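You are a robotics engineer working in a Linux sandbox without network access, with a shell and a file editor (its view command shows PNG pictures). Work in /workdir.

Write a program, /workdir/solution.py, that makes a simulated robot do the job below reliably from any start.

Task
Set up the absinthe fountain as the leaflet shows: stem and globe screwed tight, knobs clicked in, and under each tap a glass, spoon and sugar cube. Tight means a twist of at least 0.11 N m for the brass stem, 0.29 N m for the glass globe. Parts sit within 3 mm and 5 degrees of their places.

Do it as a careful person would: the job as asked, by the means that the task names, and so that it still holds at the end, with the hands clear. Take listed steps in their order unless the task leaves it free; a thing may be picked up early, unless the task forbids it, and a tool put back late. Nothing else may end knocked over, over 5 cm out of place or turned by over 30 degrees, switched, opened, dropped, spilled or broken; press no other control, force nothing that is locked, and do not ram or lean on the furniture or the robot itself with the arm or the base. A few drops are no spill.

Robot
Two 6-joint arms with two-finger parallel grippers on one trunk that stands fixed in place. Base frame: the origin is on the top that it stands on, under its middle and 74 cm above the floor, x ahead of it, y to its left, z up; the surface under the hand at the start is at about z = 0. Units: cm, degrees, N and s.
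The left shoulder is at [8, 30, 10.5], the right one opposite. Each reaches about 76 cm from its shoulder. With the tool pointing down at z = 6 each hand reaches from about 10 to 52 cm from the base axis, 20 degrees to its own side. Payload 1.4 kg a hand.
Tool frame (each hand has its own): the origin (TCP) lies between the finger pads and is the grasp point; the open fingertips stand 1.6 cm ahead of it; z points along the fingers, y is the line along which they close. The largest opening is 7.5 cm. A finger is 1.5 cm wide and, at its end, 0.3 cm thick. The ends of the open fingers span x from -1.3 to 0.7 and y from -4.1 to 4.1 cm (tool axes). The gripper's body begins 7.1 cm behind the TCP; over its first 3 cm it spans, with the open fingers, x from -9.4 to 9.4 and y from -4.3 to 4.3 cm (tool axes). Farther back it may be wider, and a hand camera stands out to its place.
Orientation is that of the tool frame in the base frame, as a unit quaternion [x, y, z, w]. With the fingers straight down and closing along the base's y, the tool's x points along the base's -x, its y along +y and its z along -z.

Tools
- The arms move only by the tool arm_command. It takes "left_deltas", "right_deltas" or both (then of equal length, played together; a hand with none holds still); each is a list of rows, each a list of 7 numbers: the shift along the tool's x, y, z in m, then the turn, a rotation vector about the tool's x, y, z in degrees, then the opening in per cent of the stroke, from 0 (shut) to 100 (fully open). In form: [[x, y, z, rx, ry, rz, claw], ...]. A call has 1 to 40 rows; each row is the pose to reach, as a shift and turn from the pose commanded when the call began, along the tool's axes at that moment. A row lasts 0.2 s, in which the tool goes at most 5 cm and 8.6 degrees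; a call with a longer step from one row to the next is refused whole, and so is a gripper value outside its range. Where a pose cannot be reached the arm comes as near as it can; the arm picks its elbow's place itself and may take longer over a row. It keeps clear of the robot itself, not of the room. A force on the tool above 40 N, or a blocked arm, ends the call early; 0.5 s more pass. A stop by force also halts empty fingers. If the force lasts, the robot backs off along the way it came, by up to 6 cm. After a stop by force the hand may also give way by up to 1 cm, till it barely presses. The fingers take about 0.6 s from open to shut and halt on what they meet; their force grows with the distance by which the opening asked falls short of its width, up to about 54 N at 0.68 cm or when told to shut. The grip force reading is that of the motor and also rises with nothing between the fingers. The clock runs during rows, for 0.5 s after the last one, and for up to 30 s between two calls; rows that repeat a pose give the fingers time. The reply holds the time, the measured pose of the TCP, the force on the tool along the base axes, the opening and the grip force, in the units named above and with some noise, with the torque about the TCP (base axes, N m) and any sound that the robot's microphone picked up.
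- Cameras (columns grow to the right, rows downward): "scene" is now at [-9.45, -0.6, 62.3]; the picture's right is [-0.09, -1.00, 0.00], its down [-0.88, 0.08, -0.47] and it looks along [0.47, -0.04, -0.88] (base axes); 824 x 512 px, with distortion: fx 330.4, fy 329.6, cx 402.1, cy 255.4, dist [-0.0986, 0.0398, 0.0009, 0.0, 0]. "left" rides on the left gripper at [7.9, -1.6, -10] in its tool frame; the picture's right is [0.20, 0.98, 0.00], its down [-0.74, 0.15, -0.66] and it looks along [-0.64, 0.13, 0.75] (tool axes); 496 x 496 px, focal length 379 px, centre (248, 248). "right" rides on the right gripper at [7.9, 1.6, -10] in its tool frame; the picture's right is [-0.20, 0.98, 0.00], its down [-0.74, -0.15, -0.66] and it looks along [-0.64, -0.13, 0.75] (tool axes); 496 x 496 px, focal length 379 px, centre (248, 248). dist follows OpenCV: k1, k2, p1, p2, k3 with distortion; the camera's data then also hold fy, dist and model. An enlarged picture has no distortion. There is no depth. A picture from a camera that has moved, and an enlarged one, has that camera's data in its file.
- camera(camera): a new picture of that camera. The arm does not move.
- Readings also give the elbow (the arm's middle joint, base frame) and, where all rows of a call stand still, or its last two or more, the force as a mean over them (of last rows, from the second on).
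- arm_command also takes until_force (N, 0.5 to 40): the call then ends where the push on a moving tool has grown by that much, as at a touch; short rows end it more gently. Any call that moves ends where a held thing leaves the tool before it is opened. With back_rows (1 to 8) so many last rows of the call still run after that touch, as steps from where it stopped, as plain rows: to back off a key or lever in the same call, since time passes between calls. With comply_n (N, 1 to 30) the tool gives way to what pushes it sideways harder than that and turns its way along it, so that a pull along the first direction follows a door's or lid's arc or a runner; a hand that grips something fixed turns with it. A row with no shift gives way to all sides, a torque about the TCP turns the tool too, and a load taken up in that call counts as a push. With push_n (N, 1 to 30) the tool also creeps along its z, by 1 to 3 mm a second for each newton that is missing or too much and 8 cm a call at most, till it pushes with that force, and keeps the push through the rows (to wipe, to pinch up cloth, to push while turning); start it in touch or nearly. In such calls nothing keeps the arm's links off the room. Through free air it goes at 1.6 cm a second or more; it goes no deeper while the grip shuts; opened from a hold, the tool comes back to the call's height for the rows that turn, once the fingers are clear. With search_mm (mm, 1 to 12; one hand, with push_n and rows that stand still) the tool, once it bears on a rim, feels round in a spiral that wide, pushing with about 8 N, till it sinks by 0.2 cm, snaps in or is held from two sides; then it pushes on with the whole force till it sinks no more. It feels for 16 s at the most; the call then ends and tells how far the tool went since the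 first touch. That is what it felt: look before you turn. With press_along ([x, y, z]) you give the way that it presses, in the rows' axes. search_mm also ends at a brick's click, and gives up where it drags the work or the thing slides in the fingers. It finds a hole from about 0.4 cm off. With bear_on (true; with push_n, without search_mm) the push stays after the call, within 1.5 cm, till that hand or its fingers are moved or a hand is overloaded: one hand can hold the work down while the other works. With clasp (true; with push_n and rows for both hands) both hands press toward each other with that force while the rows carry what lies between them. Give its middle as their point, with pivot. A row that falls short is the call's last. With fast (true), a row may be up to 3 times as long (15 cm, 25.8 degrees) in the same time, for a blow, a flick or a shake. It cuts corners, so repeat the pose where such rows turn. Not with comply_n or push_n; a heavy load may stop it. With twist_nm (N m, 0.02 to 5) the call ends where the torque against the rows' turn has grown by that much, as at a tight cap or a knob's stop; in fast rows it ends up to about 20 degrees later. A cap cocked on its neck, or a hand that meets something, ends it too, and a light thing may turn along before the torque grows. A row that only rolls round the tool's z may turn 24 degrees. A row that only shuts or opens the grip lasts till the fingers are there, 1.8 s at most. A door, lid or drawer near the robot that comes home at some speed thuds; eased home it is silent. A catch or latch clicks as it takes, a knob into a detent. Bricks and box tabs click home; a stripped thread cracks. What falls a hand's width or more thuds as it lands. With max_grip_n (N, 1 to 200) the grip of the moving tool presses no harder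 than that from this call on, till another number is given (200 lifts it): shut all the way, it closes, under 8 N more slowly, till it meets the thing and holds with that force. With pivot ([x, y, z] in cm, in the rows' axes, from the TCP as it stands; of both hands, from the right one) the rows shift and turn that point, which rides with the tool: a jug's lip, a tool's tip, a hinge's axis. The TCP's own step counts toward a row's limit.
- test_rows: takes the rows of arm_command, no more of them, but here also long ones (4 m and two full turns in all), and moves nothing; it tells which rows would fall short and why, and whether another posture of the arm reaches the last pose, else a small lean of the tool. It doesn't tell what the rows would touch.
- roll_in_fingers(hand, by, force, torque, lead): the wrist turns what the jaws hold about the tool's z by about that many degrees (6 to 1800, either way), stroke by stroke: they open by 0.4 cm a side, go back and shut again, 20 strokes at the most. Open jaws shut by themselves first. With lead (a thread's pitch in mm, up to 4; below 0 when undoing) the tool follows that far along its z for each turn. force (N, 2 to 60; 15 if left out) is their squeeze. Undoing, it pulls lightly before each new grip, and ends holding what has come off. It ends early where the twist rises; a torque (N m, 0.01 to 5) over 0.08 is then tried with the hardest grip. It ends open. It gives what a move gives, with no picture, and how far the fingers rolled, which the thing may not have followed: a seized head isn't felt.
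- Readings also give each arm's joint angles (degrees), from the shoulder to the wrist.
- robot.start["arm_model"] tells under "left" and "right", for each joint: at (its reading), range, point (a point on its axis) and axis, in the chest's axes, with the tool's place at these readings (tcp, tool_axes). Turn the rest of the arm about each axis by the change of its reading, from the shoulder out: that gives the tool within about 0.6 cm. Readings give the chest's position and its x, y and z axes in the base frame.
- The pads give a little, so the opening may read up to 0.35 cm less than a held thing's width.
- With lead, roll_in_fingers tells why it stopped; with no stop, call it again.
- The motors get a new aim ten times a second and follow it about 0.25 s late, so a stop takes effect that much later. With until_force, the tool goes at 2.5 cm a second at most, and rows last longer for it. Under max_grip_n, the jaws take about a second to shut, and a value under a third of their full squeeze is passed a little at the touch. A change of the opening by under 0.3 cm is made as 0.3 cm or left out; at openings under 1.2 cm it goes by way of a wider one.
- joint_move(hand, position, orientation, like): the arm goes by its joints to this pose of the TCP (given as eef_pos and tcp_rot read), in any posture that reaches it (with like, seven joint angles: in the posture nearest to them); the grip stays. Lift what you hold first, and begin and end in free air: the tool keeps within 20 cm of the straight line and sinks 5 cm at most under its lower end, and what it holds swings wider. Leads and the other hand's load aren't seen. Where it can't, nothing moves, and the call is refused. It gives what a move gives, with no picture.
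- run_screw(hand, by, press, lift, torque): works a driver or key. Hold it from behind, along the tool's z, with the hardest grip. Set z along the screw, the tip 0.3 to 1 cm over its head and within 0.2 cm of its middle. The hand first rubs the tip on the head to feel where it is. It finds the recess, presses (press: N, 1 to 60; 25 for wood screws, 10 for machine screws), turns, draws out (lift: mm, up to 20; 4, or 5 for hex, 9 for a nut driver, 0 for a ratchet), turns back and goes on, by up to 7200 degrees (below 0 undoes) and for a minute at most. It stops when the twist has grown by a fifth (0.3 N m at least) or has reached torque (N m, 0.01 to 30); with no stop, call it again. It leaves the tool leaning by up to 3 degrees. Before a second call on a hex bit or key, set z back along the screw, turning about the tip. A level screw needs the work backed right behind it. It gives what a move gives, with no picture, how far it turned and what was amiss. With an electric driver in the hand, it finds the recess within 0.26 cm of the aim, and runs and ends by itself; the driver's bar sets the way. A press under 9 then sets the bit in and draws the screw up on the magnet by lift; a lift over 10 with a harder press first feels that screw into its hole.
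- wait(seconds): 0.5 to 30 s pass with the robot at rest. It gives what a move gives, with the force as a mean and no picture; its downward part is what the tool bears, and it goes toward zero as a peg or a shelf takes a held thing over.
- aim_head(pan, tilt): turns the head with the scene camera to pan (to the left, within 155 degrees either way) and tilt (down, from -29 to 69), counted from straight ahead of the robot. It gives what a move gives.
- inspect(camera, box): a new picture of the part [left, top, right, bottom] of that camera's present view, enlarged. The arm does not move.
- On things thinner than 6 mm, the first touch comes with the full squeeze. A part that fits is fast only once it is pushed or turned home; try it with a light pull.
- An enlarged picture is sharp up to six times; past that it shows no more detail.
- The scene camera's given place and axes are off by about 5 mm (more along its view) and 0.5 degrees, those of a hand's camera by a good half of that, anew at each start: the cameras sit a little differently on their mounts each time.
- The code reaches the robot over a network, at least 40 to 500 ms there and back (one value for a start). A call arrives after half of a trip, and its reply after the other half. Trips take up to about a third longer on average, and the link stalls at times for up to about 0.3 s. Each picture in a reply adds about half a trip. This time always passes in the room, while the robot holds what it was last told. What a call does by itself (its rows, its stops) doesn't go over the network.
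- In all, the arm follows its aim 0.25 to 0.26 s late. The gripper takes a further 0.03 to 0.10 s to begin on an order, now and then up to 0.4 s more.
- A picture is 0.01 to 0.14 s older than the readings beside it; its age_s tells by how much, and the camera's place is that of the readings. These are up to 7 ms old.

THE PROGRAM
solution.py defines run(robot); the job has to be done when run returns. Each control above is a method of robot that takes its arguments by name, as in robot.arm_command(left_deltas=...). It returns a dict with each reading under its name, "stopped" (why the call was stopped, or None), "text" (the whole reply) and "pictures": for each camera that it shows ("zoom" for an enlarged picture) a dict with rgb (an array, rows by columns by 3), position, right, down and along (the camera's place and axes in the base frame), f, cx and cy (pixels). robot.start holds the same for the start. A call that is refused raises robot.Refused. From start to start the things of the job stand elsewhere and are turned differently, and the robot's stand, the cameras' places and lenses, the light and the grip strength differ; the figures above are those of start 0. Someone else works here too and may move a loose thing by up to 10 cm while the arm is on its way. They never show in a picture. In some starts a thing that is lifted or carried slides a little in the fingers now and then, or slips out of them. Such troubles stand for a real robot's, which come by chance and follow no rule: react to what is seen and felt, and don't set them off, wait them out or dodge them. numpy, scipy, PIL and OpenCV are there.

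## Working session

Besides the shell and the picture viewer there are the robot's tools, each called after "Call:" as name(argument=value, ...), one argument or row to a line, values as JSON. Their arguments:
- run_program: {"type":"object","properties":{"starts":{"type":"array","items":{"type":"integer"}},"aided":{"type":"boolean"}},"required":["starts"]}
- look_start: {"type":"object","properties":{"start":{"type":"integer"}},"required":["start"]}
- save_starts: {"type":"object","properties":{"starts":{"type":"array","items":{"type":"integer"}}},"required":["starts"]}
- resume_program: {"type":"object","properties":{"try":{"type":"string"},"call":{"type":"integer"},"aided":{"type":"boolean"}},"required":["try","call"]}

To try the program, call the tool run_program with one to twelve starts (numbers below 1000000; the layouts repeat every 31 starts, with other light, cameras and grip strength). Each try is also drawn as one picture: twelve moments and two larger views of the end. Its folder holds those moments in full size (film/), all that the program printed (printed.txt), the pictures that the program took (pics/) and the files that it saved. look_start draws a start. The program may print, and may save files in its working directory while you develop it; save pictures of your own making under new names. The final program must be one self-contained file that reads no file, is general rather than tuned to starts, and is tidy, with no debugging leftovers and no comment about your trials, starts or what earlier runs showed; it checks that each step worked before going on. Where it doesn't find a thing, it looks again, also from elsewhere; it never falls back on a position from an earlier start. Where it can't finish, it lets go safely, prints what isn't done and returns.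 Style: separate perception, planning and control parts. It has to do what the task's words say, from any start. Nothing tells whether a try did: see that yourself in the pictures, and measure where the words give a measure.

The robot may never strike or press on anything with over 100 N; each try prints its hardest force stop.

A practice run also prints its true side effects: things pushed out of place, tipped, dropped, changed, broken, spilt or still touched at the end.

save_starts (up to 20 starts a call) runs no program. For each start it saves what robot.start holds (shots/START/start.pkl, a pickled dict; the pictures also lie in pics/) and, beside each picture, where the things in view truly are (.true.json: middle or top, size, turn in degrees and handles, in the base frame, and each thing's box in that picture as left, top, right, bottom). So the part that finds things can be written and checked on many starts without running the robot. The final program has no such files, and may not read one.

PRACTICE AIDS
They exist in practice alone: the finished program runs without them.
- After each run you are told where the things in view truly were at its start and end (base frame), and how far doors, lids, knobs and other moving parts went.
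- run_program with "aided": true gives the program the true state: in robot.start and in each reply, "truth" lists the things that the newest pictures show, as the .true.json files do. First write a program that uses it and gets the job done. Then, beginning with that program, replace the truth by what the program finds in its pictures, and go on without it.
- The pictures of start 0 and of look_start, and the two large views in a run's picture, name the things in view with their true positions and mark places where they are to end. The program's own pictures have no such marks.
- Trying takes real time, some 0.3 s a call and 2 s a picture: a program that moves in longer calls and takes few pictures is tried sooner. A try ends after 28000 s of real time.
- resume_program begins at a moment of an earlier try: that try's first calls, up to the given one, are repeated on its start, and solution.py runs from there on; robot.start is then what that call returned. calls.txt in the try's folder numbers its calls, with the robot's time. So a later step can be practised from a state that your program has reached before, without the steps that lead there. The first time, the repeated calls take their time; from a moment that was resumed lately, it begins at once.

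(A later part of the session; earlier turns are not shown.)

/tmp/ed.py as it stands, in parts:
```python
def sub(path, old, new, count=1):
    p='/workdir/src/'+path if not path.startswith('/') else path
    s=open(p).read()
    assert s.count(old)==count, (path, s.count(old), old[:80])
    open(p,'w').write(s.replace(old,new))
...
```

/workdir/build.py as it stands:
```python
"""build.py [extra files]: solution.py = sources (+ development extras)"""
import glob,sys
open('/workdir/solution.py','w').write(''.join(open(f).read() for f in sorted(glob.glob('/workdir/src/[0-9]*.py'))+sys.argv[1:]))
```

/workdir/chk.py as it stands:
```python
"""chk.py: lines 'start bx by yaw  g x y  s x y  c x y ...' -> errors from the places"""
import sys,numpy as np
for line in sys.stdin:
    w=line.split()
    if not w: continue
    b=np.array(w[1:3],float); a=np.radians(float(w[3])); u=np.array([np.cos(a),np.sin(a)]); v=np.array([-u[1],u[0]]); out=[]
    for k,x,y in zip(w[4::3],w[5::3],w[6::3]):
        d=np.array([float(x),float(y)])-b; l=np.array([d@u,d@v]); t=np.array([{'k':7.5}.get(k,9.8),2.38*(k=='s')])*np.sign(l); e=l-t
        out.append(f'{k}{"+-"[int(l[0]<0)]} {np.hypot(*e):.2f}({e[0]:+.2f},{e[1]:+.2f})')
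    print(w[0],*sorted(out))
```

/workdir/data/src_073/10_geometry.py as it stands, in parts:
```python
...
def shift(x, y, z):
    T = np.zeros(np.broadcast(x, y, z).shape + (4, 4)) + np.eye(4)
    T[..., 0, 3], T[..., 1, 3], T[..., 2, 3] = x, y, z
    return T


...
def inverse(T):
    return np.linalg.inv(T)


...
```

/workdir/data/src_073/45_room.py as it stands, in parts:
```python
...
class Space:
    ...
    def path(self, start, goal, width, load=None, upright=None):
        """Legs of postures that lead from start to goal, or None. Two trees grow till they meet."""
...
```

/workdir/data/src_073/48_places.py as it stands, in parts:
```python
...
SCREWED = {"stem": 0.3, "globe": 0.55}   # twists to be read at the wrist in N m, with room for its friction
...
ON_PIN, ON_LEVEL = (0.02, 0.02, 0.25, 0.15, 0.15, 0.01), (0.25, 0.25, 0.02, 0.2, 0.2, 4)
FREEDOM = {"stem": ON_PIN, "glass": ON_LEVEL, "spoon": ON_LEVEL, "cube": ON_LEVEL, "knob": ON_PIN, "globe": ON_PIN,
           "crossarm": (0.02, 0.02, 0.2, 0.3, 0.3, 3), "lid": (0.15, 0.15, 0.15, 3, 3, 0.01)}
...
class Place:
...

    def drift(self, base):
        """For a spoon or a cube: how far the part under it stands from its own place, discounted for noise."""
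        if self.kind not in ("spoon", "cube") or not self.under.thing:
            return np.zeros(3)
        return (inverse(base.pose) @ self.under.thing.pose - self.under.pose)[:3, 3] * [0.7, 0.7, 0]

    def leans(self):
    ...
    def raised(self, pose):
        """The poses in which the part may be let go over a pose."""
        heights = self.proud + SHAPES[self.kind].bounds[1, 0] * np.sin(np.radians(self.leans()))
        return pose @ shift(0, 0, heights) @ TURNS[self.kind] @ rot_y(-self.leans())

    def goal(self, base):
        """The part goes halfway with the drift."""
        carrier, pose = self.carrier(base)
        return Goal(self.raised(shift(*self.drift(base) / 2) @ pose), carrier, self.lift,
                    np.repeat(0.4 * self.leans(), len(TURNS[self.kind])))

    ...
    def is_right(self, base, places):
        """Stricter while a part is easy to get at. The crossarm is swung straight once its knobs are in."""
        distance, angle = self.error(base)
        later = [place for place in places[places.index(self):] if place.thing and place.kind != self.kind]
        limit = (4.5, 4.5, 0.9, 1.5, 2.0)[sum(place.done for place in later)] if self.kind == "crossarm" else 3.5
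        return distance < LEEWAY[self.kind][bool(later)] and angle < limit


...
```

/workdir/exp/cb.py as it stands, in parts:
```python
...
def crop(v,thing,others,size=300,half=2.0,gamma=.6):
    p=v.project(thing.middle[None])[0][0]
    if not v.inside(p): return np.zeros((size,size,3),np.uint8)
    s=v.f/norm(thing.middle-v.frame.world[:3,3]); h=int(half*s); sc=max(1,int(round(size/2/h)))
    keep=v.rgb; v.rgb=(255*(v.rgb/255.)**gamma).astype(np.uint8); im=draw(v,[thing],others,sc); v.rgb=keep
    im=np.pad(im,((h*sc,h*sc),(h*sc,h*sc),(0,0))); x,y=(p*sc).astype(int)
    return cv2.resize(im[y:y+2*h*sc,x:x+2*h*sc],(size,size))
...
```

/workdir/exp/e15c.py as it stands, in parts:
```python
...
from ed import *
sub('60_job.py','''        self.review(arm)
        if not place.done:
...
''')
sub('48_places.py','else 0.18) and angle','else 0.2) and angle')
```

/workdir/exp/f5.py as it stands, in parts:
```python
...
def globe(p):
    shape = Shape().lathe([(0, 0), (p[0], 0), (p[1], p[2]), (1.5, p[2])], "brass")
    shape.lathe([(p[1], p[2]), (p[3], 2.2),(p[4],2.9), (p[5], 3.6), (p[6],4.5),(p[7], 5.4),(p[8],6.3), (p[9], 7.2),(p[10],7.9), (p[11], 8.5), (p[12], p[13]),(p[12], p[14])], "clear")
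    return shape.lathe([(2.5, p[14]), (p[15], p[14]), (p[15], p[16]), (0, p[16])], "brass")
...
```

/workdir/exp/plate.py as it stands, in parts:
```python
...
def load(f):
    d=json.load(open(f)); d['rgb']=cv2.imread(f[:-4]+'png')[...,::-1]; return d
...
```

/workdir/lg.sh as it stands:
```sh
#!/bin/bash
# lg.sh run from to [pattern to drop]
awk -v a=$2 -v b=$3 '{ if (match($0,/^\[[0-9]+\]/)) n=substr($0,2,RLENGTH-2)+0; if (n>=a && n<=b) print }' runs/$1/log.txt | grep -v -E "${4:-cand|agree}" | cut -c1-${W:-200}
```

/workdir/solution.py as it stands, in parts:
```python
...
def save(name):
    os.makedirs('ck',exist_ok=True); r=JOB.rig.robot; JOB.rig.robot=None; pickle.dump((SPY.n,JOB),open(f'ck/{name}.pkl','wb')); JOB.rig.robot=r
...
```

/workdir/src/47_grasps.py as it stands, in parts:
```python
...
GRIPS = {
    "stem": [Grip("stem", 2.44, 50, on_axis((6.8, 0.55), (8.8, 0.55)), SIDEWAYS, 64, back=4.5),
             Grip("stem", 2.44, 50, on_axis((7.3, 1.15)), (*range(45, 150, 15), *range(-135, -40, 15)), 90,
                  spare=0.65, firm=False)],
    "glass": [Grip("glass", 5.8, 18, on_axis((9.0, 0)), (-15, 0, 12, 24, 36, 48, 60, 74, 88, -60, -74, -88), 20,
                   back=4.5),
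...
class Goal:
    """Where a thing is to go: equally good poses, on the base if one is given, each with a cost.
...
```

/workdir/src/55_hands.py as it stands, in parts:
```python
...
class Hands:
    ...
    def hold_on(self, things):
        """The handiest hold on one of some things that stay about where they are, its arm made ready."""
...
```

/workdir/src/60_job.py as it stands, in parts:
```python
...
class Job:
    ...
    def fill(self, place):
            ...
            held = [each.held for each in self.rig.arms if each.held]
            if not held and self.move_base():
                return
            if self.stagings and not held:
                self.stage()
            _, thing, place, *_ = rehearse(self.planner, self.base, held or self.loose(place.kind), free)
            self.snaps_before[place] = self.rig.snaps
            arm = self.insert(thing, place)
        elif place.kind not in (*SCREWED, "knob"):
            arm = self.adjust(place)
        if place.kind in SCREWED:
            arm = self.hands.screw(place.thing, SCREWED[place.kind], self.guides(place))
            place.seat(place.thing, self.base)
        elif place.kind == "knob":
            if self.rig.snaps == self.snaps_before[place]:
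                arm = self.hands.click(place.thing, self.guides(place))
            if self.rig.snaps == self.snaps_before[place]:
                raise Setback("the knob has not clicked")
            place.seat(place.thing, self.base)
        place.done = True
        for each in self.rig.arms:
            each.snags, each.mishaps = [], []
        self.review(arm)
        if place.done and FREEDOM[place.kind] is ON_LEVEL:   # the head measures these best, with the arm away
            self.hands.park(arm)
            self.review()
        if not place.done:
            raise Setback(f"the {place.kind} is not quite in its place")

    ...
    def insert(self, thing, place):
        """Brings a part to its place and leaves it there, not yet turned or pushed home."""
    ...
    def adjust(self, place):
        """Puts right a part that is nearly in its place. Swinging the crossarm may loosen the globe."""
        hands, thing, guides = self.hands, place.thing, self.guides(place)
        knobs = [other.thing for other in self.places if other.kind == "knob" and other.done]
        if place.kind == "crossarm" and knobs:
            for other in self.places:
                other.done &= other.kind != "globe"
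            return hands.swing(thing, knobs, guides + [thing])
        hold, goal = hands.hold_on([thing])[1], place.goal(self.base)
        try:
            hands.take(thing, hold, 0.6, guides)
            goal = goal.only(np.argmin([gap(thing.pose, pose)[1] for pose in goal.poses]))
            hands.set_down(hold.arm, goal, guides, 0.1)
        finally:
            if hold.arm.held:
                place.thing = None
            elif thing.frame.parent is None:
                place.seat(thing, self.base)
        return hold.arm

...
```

```bash
cd /workdir && cat > /tmp/e1.py <<'EOF'
import sys
sys.path.insert(0,'exp')
from ed import *
sub('48_places.py','''    def drift(self, base):
        """For a spoon or a cube: how far the part under it stands from its own place, discounted for noise."""
        if self.kind not in ("spoon", "cube") or not self.under.thing:
            return np.zeros(3)
        return (inverse(base.pose) @ self.under.thing.pose - self.under.pose)[:3, 3] * [0.7, 0.7, 0]
''','''    def offset(self, base):
        """How far the part stands to the side of its place."""
        return (inverse(base.pose) @ self.thing.pose - self.pose)[:3, 3] * [1, 1, 0]

    def drift(self, base):
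        """For a spoon or a cube: the offset of the part under it, discounted for noise."""
        if self.kind not in ("spoon", "cube") or not self.under.thing:
            return np.zeros(3)
        return 0.7 * self.under.offset(base)
''')
sub('48_places.py','''    def goal(self, base):
        """The part goes halfway with the drift."""
        carrier, pose = self.carrier(base)
        return Goal(self.raised(shift(*self.drift(base) / 2) @ pose), carrier, self.lift,
''','''    def goal(self, base, load=None):
        """The part goes halfway with the drift, and shares the offset of a load that it carries along."""
        carrier, pose = self.carrier(base)
        bias = self.drift(base) - (load.offset(base) - self.offset(base) if load else 0)
        return Goal(self.raised(shift(*bias / 2) @ pose), carrier, self.lift,
''')
sub('60_job.py','''        elif place.kind not in (*SCREWED, "knob"):
            arm = self.adjust(place)
''','''        elif place.kind not in (*SCREWED, "knob") and not place.is_right(self.base, self.places):
            arm = self.adjust(place)
''')
sub('60_job.py','''        if place.done and FREEDOM[place.kind] is ON_LEVEL:   # the head measures these best, with the arm away
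''','''        if arm and place.done and FREEDOM[place.kind] is ON_LEVEL:   # the head measures these best, with the arm away
''')
sub('60_job.py','''        """Puts right a part that is nearly in its place. Swinging the crossarm may loosen the globe."""
        hands, thing, guides = self.hands, place.thing, self.guides(place)
''','''        """Puts right a part that is nearly in its place. Swinging the crossarm may loosen the globe.

        A cube that no hand can get at is shifted by its spoon.
        """
        if place.kind == "cube" and place.under.thing and not self.planner.hold(place.thing, GRIPS["cube"][0])[1]:
            place = place.under
        hands, thing, guides = self.hands, place.thing, self.guides(place)
''')
sub('60_job.py','''        hold, goal = hands.hold_on([thing])[1], place.goal(self.base)
''','''        cube = next((each for each in self.places if each.kind == "cube" and each.under is place and each.thing), None)
        hold, goal = hands.hold_on([thing])[1], place.goal(self.base, cube)
''')
EOF
python /tmp/e1.py && python build.py exp/hj.py && awk 'length>120' src/[0-9]*.py | head; ls runs/075_start179/ck | tail -22; ls runs/075_start352/ck | tail -24; W=200 ./lg.sh 075_start352 960 1100 'fit|agree|ease' | head -150
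```

```text
0004.pkl
0047x.pkl
0049.pkl
0062x.pkl
0067.pkl
0205.pkl
0238.pkl
0272.pkl
0306.pkl
0349.pkl
0383.pkl
0423.pkl
0463.pkl
0591.pkl
0648.pkl
0792.pkl
0792x.pkl
crash.pkl
0127x.pkl
0130.pkl
0146.pkl
0252.pkl
0294.pkl
0345.pkl
0377.pkl
0408.pkl
0457.pkl
0457x.pkl
0503.pkl
0503x.pkl
0550.pkl
0578.pkl
0615.pkl
0649.pkl
0649x.pkl
0704.pkl
0790.pkl
0815.pkl
0974.pkl
1020.pkl
1020x.pkl
crash.pkl
[974]     revise cube 0.69 seen 2.00 MOVED 0.01,0.0 
[974]   -> False [0.28 0.78] None
[974]
        REVIEW
        stem [-0.02  0.01 -0.  ]0.1
        glass [-0.04 -0.   -0.01]0.2
        glass [-0.08 -0.11 -0.03]0.2
        spoon [0.02 0.   0.03]1.3
        spoon! [ 0.01 -0.3   0.04]0.6
        cube [-0.09 -0.15  0.03]0.6
        cube! [-0.05 -0.28  0.  ]0.8
        crossarm [-0.04  0.02  0.02]1.2
        knob [-0.04  0.18  0.08]0.1
        knob [-0.05 -0.14  0.13]0.0
        globe [-0.    0.   -0.03]0.0
[974] == PLACE spoon cpu 457
[974] park left
[975] take spoon[ 13.5 -52.3  12.3] right tilt 12 at [ 0.  -6.7  0.9] 0.60 
[975] reach spoon[ 13.5 -52.3  12.3] right tilt 12 at [ 0.  -6.7  0.9] 
[985]    width 0.93
[988]     revise spoon 0.59 seen 0.43   w 0.93
[988] set_down right goal[ 13.5 -50.2  12.2]  0.10
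[988] line_up right goal[ 13.5 -50.2  12.2] 0.70  0.08
[990]     revise spoon 0.69 seen 0.34   w 0.93
[993]     revise spoon 0.55 seen 0.44   w 0.93
[1000]     revise spoon 0.62 seen 0.41   w 0.93
[1007]     revise spoon 0.51 seen 0.37   w 0.93
[1007]     revise spoon 0.48 seen 0.44   w 0.93
[1007] lower right goal[ 13.5 -50.2  12.2] 0.10
[1008] let_go right 
[1012]     revise stem 0.00 seen 0.00 MOVED 0.00,0.0 
[1012]     revise glass 0.69 seen 0.30 MOVED 0.22,3.6 
[1012]     revise glass 0.57 seen 0.32 MOVED 0.00,0.2 
[1012]     revise spoon 0.81 seen 0.08 MOVED 0.26,0.2 
[1012]     revise spoon 0.69 seen 0.53 MOVED 0.02,0.1 
[1012]     revise cube 0.00 seen 0.00 MOVED 0.01,0.1 
[1012]     revise cube 0.62 seen 0.60 MOVED 0.00,0.0 
[1012]     revise crossarm 0.71 seen 0.22 MOVED 0.01,0.2 
[1012]     revise knob 0.00 seen 0.00 MOVED 0.01,0.0 
[1012]     revise knob 0.73 seen 0.88 MOVED 0.01,0.0 
[1012]     revise globe 0.00 seen 0.00 MOVED 0.01,0.0 
[1012] examine cube
[1012] close_views cube[ 33.1 -50.1  13.2] 
[1012] park left
[1018]     revise cube 0.63 seen 2.00 MOVED 0.02,0.1 
[1018]   -> True [0.13 0.5 ] None
[1018]
        REVIEW
        stem [-0.01  0.02  0.04]0.1
        glass [-0.07  0.05  0.  ]1.0
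        glass [-0.08 -0.19 -0.02]0.3
        spoon [ 0.03 -0.04  0.03]0.7
        spoon [ 0.01 -0.08  0.  ]0.5
        cube [-0.1  -0.08  0.03]0.5
        cube! [-0.06 -0.04  0.  ]1.0
        crossarm [-0.02  0.02  0.04]0.9
        knob [-0.02  0.14  0.06]0.1
        knob [-0.04 -0.1   0.07]0.0
        globe [-0.01  0.    0.03]0.1
[1018] park right
[1020]     revise stem 0.73 seen 0.58 MOVED 0.00,0.0 
[1020]     revise glass 0.62 seen 0.83 MOVED 0.00,0.0 
[1020]     revise glass 0.81 seen 0.16 MOVED 0.00,0.0 
[1020]     revise spoon 0.72 seen 0.65 MOVED 0.05,0.2 
[1020]     revise spoon 0.70 seen 0.25 MOVED 0.01,0.0 
[1020]     revise cube 0.45 seen 1.00 MOVED 0.00,0.0 
[1020]     revise cube 0.65 seen 0.71 MOVED 0.04,1.4 
[1020]     revise crossarm 0.70 seen 0.57 MOVED 0.01,0.0 
[1020]     revise knob 0.70 seen 0.69 MOVED 0.03,0.1 
[1020]     revise knob 0.00 seen 0.00 MOVED 0.03,0.1 
[1020]     revise globe 0.67 seen 0.44 MOVED 0.07,0.3 
[1020]
        REVIEW
        stem [-0.01  0.02 -0.03]0.1
        glass [-0.06  0.01  0.  ]1.0
        glass [-0.02 -0.13 -0.02]0.3
        spoon [-0.08 -0.12  0.03]0.3
        spoon [0.03 0.03 0.  ]0.3
        cube [-0.08 -0.18  0.03]0.7
        cube! [-0.03 -0.    0.  ]0.8
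        crossarm [-0.02  0.02  0.01]0.7
        knob [-0.01  0.12  0.07]0.1
        knob [-0.03 -0.08  0.03]0.0
        globe [-0.04 -0.01  0.07]0.2
[1020] == PLACE cube cpu 487
[1020]   ^ Setback at fill>adjust>hold_on
[1020] SETBACK the cube cannot be reached
[1020] == PLACE cube cpu 487
[1020]   ^ Setback at fill>adjust>hold_on
[1020] SETBACK the cube cannot be reached
[1020] == PLACE cube cpu 487
[1020]   ^ Setback at fill>adjust>hold_on
[1020] SETBACK the cube cannot be reached
[1020] == PLACE cube cpu 487
[1020]   ^ Setback at fill>adjust>hold_on
[1020] SETBACK the cube cannot be reached
[1020] == PLACE cube cpu 487
[1020]   ^ Setback at fill>adjust>hold_on
[1020] SETBACK the cube cannot be reached
[1020] == PLACE cube cpu 487
[1020] Traceback (most recent call last):
  File "solution.py", line 2824, in run
    self.fill(place)
    ~~~~~~~~~^^^^^^^
  File "solution.py", line 3227, in f
    r=old(s,*a,**k)
  File "solution.py", line 2944, in fill
    arm = self.adjust(place)
  File "solution.py", line 3020, in adjust
    hold, goal = hands.hold_on([thing])[1], place.goal(self.base)
                 ~~~~~~~~~~~~~^^^^^^^^^
  File "solution.py", line 2694, in hold_on
    raise Setback(f"the {thing.kind} cannot be reached")
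sol.Setback: the cube cannot be reached

During handling of the above exception, another exception occurred:

Traceback (most recent call last):
  File "solution.py", line 3288, in run
    JOB.run()
    ~~~~~~~^^
  File "solution.py", line 2831, in run
    self.recover(setback, setbacks[place] % 2 == 0)
    ~~~~~~~~~~~~^^^^^^^^^^^^^^^^^^^^^^^^^^^^^^^^^^^
  File "solution.py", line 3226, in f
    if before: before(s,*a,**k)
               ~~~~~~^^^^^^^^^^
  File "solution.py", line 3272, in _rec
    if NSET>9: raise RuntimeError('too many setbacks')
               ^^^^^^^^^^^^^^^^^^^^^^^^^^^^^^^^^^^^^^^
RuntimeError: too many setbacks
```

```bash
cd /workdir && cat > /tmp/e2.py <<'EOF'
import sys
sys.path.insert(0,'exp')
from ed import *
sub('60_job.py','''            if hold.arm.held:
                place.thing = None
''','''            if hold.arm.held:
                place.thing, place.done = None, False
''')
EOF
python /tmp/e2.py && python build.py exp/hj.py && echo "075_start179/ck/0792.pkl" > resume.txt
```

```text
(no output)
```

Call:
resume_program(
  try="075_start179",
  call=792,
)

```text
start 179: the program ran to its end; ended at 1825 s after 113 calls; force stops 0; side effects: none; picture: runs/076_start179/film.png
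truly, at the start (base frame, cm): marble base middle [31.5, 22.0, 2.6], turned -90.0 degrees; brass crossarm middle [41.8, -20.8, 1.5], turned -17.0 degrees; brass lid middle [19.4, 30.4, 1.9], turned 107.0 degrees; absinthe glass middle [37.9, 63.9, 5.0], turned -94.0 degrees; slotted spoon middle [42.4, 15.2, 1.7], turned 5.0 degrees; sugar cube middle [42.6, 33.0, 1.2], turned -88.0 degrees; absinthe glass middle [15.6, 52.4, 5.0], turned -78.0 degrees; slotted spoon middle [48.2, 15.6, 1.7], turned 5.0 degrees; sugar cube middle [43.1, 28.6, 1.2], turned -78.0 degrees; brass stem middle [16.8, -3.8, 1.5], turned 154.0 degrees; green tap knob middle [55.0, -6.7, 0.9], turned 174.0 degrees; green tap knob middle [13.9, 15.5, 0.9], turned -122.0 degrees; glass globe middle [37.8, 44.6, 5.6], turned -14.0 degrees; sugar dish middle [42.9, 30.8, 0.4], turned -83.0 degrees; spoon rest middle [45.2, 16.7, 0.8], turned -85.0 degrees; fountain leaflet middle [63.5, 20.1, 13.3], turned -86.0 degrees
truly, at the end (base frame, cm): marble base middle [31.6, 17.1, 2.6], turned -90.0 degrees; brass crossarm middle [31.6, 17.1, 17.7], turned 90.0 degrees; brass lid middle [31.5, 17.0, 31.5], turned 82.0 degrees; absinthe glass middle [31.6, 26.8, 7.1], turned -151.0 degrees; slotted spoon middle [34.1, 27.0, 12.3], turned 90.0 degrees; sugar cube middle [31.5, 7.3, 13.2], turned 90.0 degrees; absinthe glass middle [31.6, 7.2, 7.1], turned 137.0 degrees; slotted spoon middle [33.9, 7.3, 12.3], turned 90.0 degrees; sugar cube middle [31.6, 26.9, 13.2], turned -90.0 degrees; brass stem middle [31.6, 17.1, 12.2], turned -110.0 degrees; green tap knob middle [31.5, 24.6, 19.0], turned -73.0 degrees; green tap knob middle [31.6, 9.6, 19.0], turned -133.0 degrees; glass globe middle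 [31.6, 17.1, 24.8], turned -81.0 degrees
[816] examine spoon
[822]   -> True [0.24 0.15] None
cube@822 Setback: the right arm has no clear way
[822]   ^ Setback at fill>insert>bring>take>reach>travel
[824] examine spoon
[830]   -> True [0.22 0.26] None
[830] examine crossarm
[836]   -> True [0.14 0.56] None
[890] examine spoon
[896]   -> True [0.2  0.29] None
lid@896 [898] examine spoon
[904]   -> True [0.19 0.2 ] None
The fountain is set up.

END calls 905 real 201s cpu 126s sim 1824.6
```

```bash
cd /workdir && W=200 ./lg.sh 076_start179 790 910 'fit|agree|ease|revise' | head -130; echo "179 31.6 17.1 -90 g 31.6 26.8 s 34.1 27.0 c 31.5 7.3 g 31.6 7.2 s 33.9 7.3 c 31.6 26.9 k 31.5 24.6 k 31.6 9.6" | python chk.py
```

```text
[792] == PLACE cube cpu 1
[792] park right
[793] take spoon[33.4 26.5 12.4] left tilt 12 at [ 0.  -6.7  0.9] 0.60 
[793] reach spoon[33.4 26.5 12.4] left tilt 12 at [ 0.  -6.7  0.9] 
[799]    width 0.94
[802] set_down left goal[31.3 26.5 12.2]  0.10
[802] line_up left goal[31.3 26.5 12.2] 0.70  0.08
[807] lower left goal[31.3 26.5 12.2] 0.10
[810] let_go left 
[814]
        REVIEW
        stem [ 0.01 -0.    0.09]0.1
        glass [-0.07 -0.08  0.02]0.4
        glass [ 0.1  -0.15  0.03]0.3
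        spoon [ 0.01 -0.1   0.07]0.2
        spoon [ 0.19 -0.04  0.02]0.1
        cube [ 0.1  -0.08  0.03]0.3
        cube [0.08 0.07 0.07]0.7
        crossarm [0.05 0.04 0.1 ]0.7
        knob [ 0.06 -0.05  0.1 ]0.1
        knob [0.08 0.13 0.16]0.1
        globe [0.02 0.01 0.11]0.1
[814] park left
[816] examine spoon
[816] close_views spoon[33.7 26.7 12.3] 
[816] park left
[822]   -> True [0.24 0.15] None
[822]
        REVIEW
        stem [ 0.02 -0.    0.09]0.2
        glass [-0.07 -0.1   0.02]0.4
        glass [-0.01 -0.02  0.03]0.2
        spoon [-0.02 -0.01  0.07]0.3
        spoon [ 0.21 -0.11  0.04]0.2
        cube [0.1  0.17 0.04]0.4
        cube [0.11 0.   0.06]1.0
        crossarm [0.05 0.04 0.13]0.5
        knob [ 0.05 -0.02  0.2 ]0.1
        knob [0.08 0.09 0.13]0.1
        globe [0.02 0.01 0.14]0.1
[822] == PLACE lid cpu 22
[822] park left
[822] take lid[19.  30.1  1.9] right tilt 52 at [ 0.1 -0.7  3.7]
[822] reach lid[19.  30.1  1.9] right tilt 52 at [ 0.1 -0.7  3.7] 
[822]   ^ Setback at fill>insert>bring>take>reach>travel
[822] SETBACK the right arm has no clear way
[822] rise right 3.00
[824] examine spoon
[824] close_views spoon[33.7 26.7 12.3] 
[824] park left
[830]   -> True [0.22 0.26] None
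[830] examine crossarm
[830] close_views crossarm[31.1 16.7 17.9] 
[830] park left
[836]   -> True [0.14 0.56] None
[836]
        REVIEW
        stem [ 0.02 -0.    0.09]0.1
        glass [-0.07 -0.1   0.02]0.4
        glass [-0.01  0.01  0.03]0.3
        spoon [-0.03 -0.    0.08]0.2
        spoon [ 0.16 -0.11  0.06]0.7
        cube [0.03 0.   0.04]1.3
        cube [ 0.09 -0.    0.06]1.5
        crossarm [0.06 0.03 0.12]0.6
        knob [ 0.06 -0.05  0.17]0.1
        knob [0.09 0.09 0.14]0.1
        globe [0.03 0.02 0.16]0.1
[836] == PLACE lid cpu 85
[836] park left
[836] take lid[19.  30.1  1.9] right tilt 56 at [-0.  -0.8  3.7]
[836] reach lid[19.  30.1  1.9] right tilt 56 at [-0.  -0.8  3.7] 
[846]    width 1.46
[847]       OFF [-0.04 -0.38 -1.38] dq [-0.1  1.   0.2  0.7 -0.   0.1] lid
[850] carry right goal[31.1 16.7 29.9]
[851] line_up right goal[31.1 16.7 30.5] 1.10 
[881] lower right goal[31.2 16.8 30.5] 0.10
[886] let_go right
[890] examine spoon
[890] close_views spoon[33.7 26.6 12.3] 
[890] park left
[896]   -> True [0.2  0.29] None
[896]
        REVIEW
        stem [ 0.01 -0.01  0.12]0.1
        glass [-0.06 -0.09  0.02]0.4
        glass [-0.01 -0.01  0.03]0.3
        spoon [-0.01 -0.01  0.08]0.2
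        spoon [ 0.17 -0.09  0.06]0.3
        cube [0.08 0.03 0.04]1.1
        cube [0.1  0.01 0.06]0.9
        crossarm [0.06 0.03 0.12]0.5
        knob [ 0.07 -0.03  0.2 ]0.1
        knob [0.1  0.07 0.12]0.1
        globe [0.05 0.01 0.14]0.3
        lid [-0.    0.07  0.13]0.0
[896] == PLACE None cpu 114
[896] park left
[896] park right
[898] examine spoon
[898] close_views spoon[33.7 26.6 12.3] 
[898] park left
[904]   -> True [0.19 0.2 ] None
[904]
        REVIEW
        stem [ 0.02 -0.01  0.13]0.2
        glass [-0.06 -0.1   0.02]0.4
        glass [-0.   -0.02  0.03]0.3
        spoon [-0.02 -0.01  0.08]0.2
        spoon [ 0.16 -0.08  0.07]0.2
        cube [0.05 0.12 0.05]0.5
        cube [0.1  0.01 0.06]1.2
        crossarm [0.06 0.03 0.11]0.6
        knob [ 0.07 -0.05  0.19]0.1
        knob [0.1  0.08 0.12]0.1
        globe [0.05 0.01 0.14]0.3
        lid [-0.02  0.09  0.12]0.2
[904] park left
[904] park right
179 c+ 0.10(+0.00,-0.10) c- 0.00(+0.00,+0.00) g+ 0.10(+0.10,-0.00) g- 0.10(+0.10,+0.00) k+ 0.00(+0.00,-0.00) k- 0.10(+0.00,-0.10) s+ 0.08(+0.00,-0.08) s- 0.16(-0.10,+0.12)
```

View /workdir/runs/076_start179/film.png

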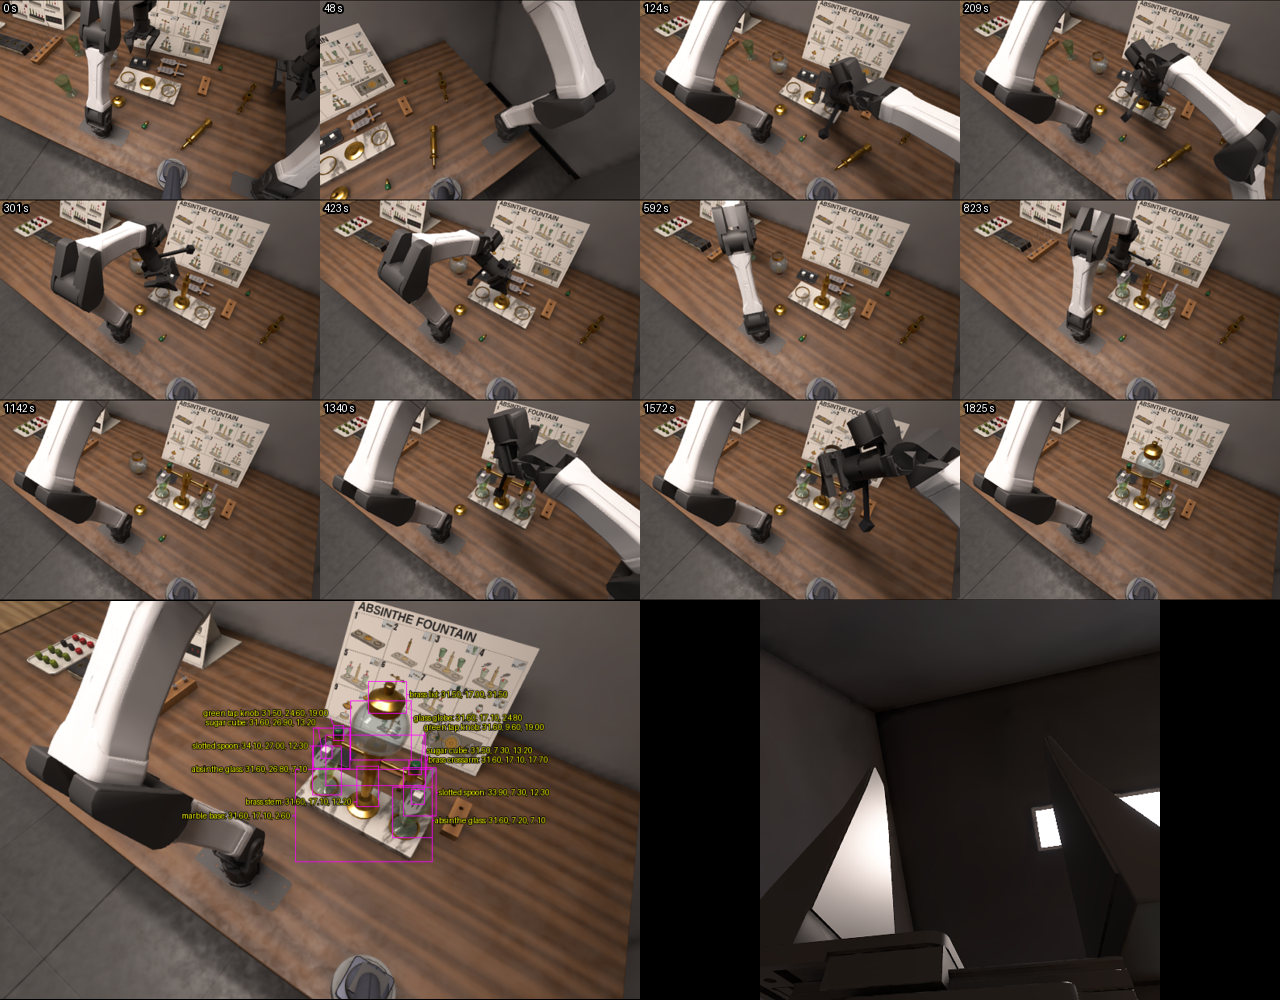

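```bash
cd /workdir && python - <<'EOF'
from PIL import Image
ims=[Image.open(f'runs/075_start{s}/film.png').crop((0,600,640,1000)) for s in (166,228,321,290)]
out=Image.new('RGB',(1280,800))
for i,im in enumerate(ims): out.paste(im,(640*(i%2),400*(i//2)))
out.save('/tmp/ends.png')
EOF
python build.py && cp solution.py data/final_077.py && rm -rf data/src_077 && cp -r src data/src_077 && python -m py_compile solution.py && awk 'length>120' solution.py | wc -l; wc -l solution.py; python -m pyflakes solution.py 2>&1 | head; grep -n -i -E "open\(|pickle|truth|debug|start [0-9]|trial" solution.py | head; head -30 solution.py
```

```text
0
3176 solution.py
python3.13: No module named pyflakes
"""Sets up the absinthe fountain with a two-armed robot.

The file has five parts: geometry, the shapes of the things, perception (outlines of known
shapes fitted to pictures), planning (kinematics, clearance, grasps, paths) and control (moves
steered by the cameras), followed by the leaflet's steps. Units are cm, degrees and N.
"""
import collections
import contextlib
import copy
import functools
import itertools
import math

import cv2
import numpy as np
from scipy.sparse.csgraph import dijkstra
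from scipy.spatial import ConvexHull
from scipy.spatial.transform import Rotation


# ------------------------------------------------------------------------------------------------
# Geometry
# ------------------------------------------------------------------------------------------------

UP = np.array([0.0, 0.0, 1.0])


def spin(axis, degrees):
    """4x4 turn about coordinate axis 0, 1 or 2; an array of angles gives an array of turns."""
    angle = np.radians(degrees)
```

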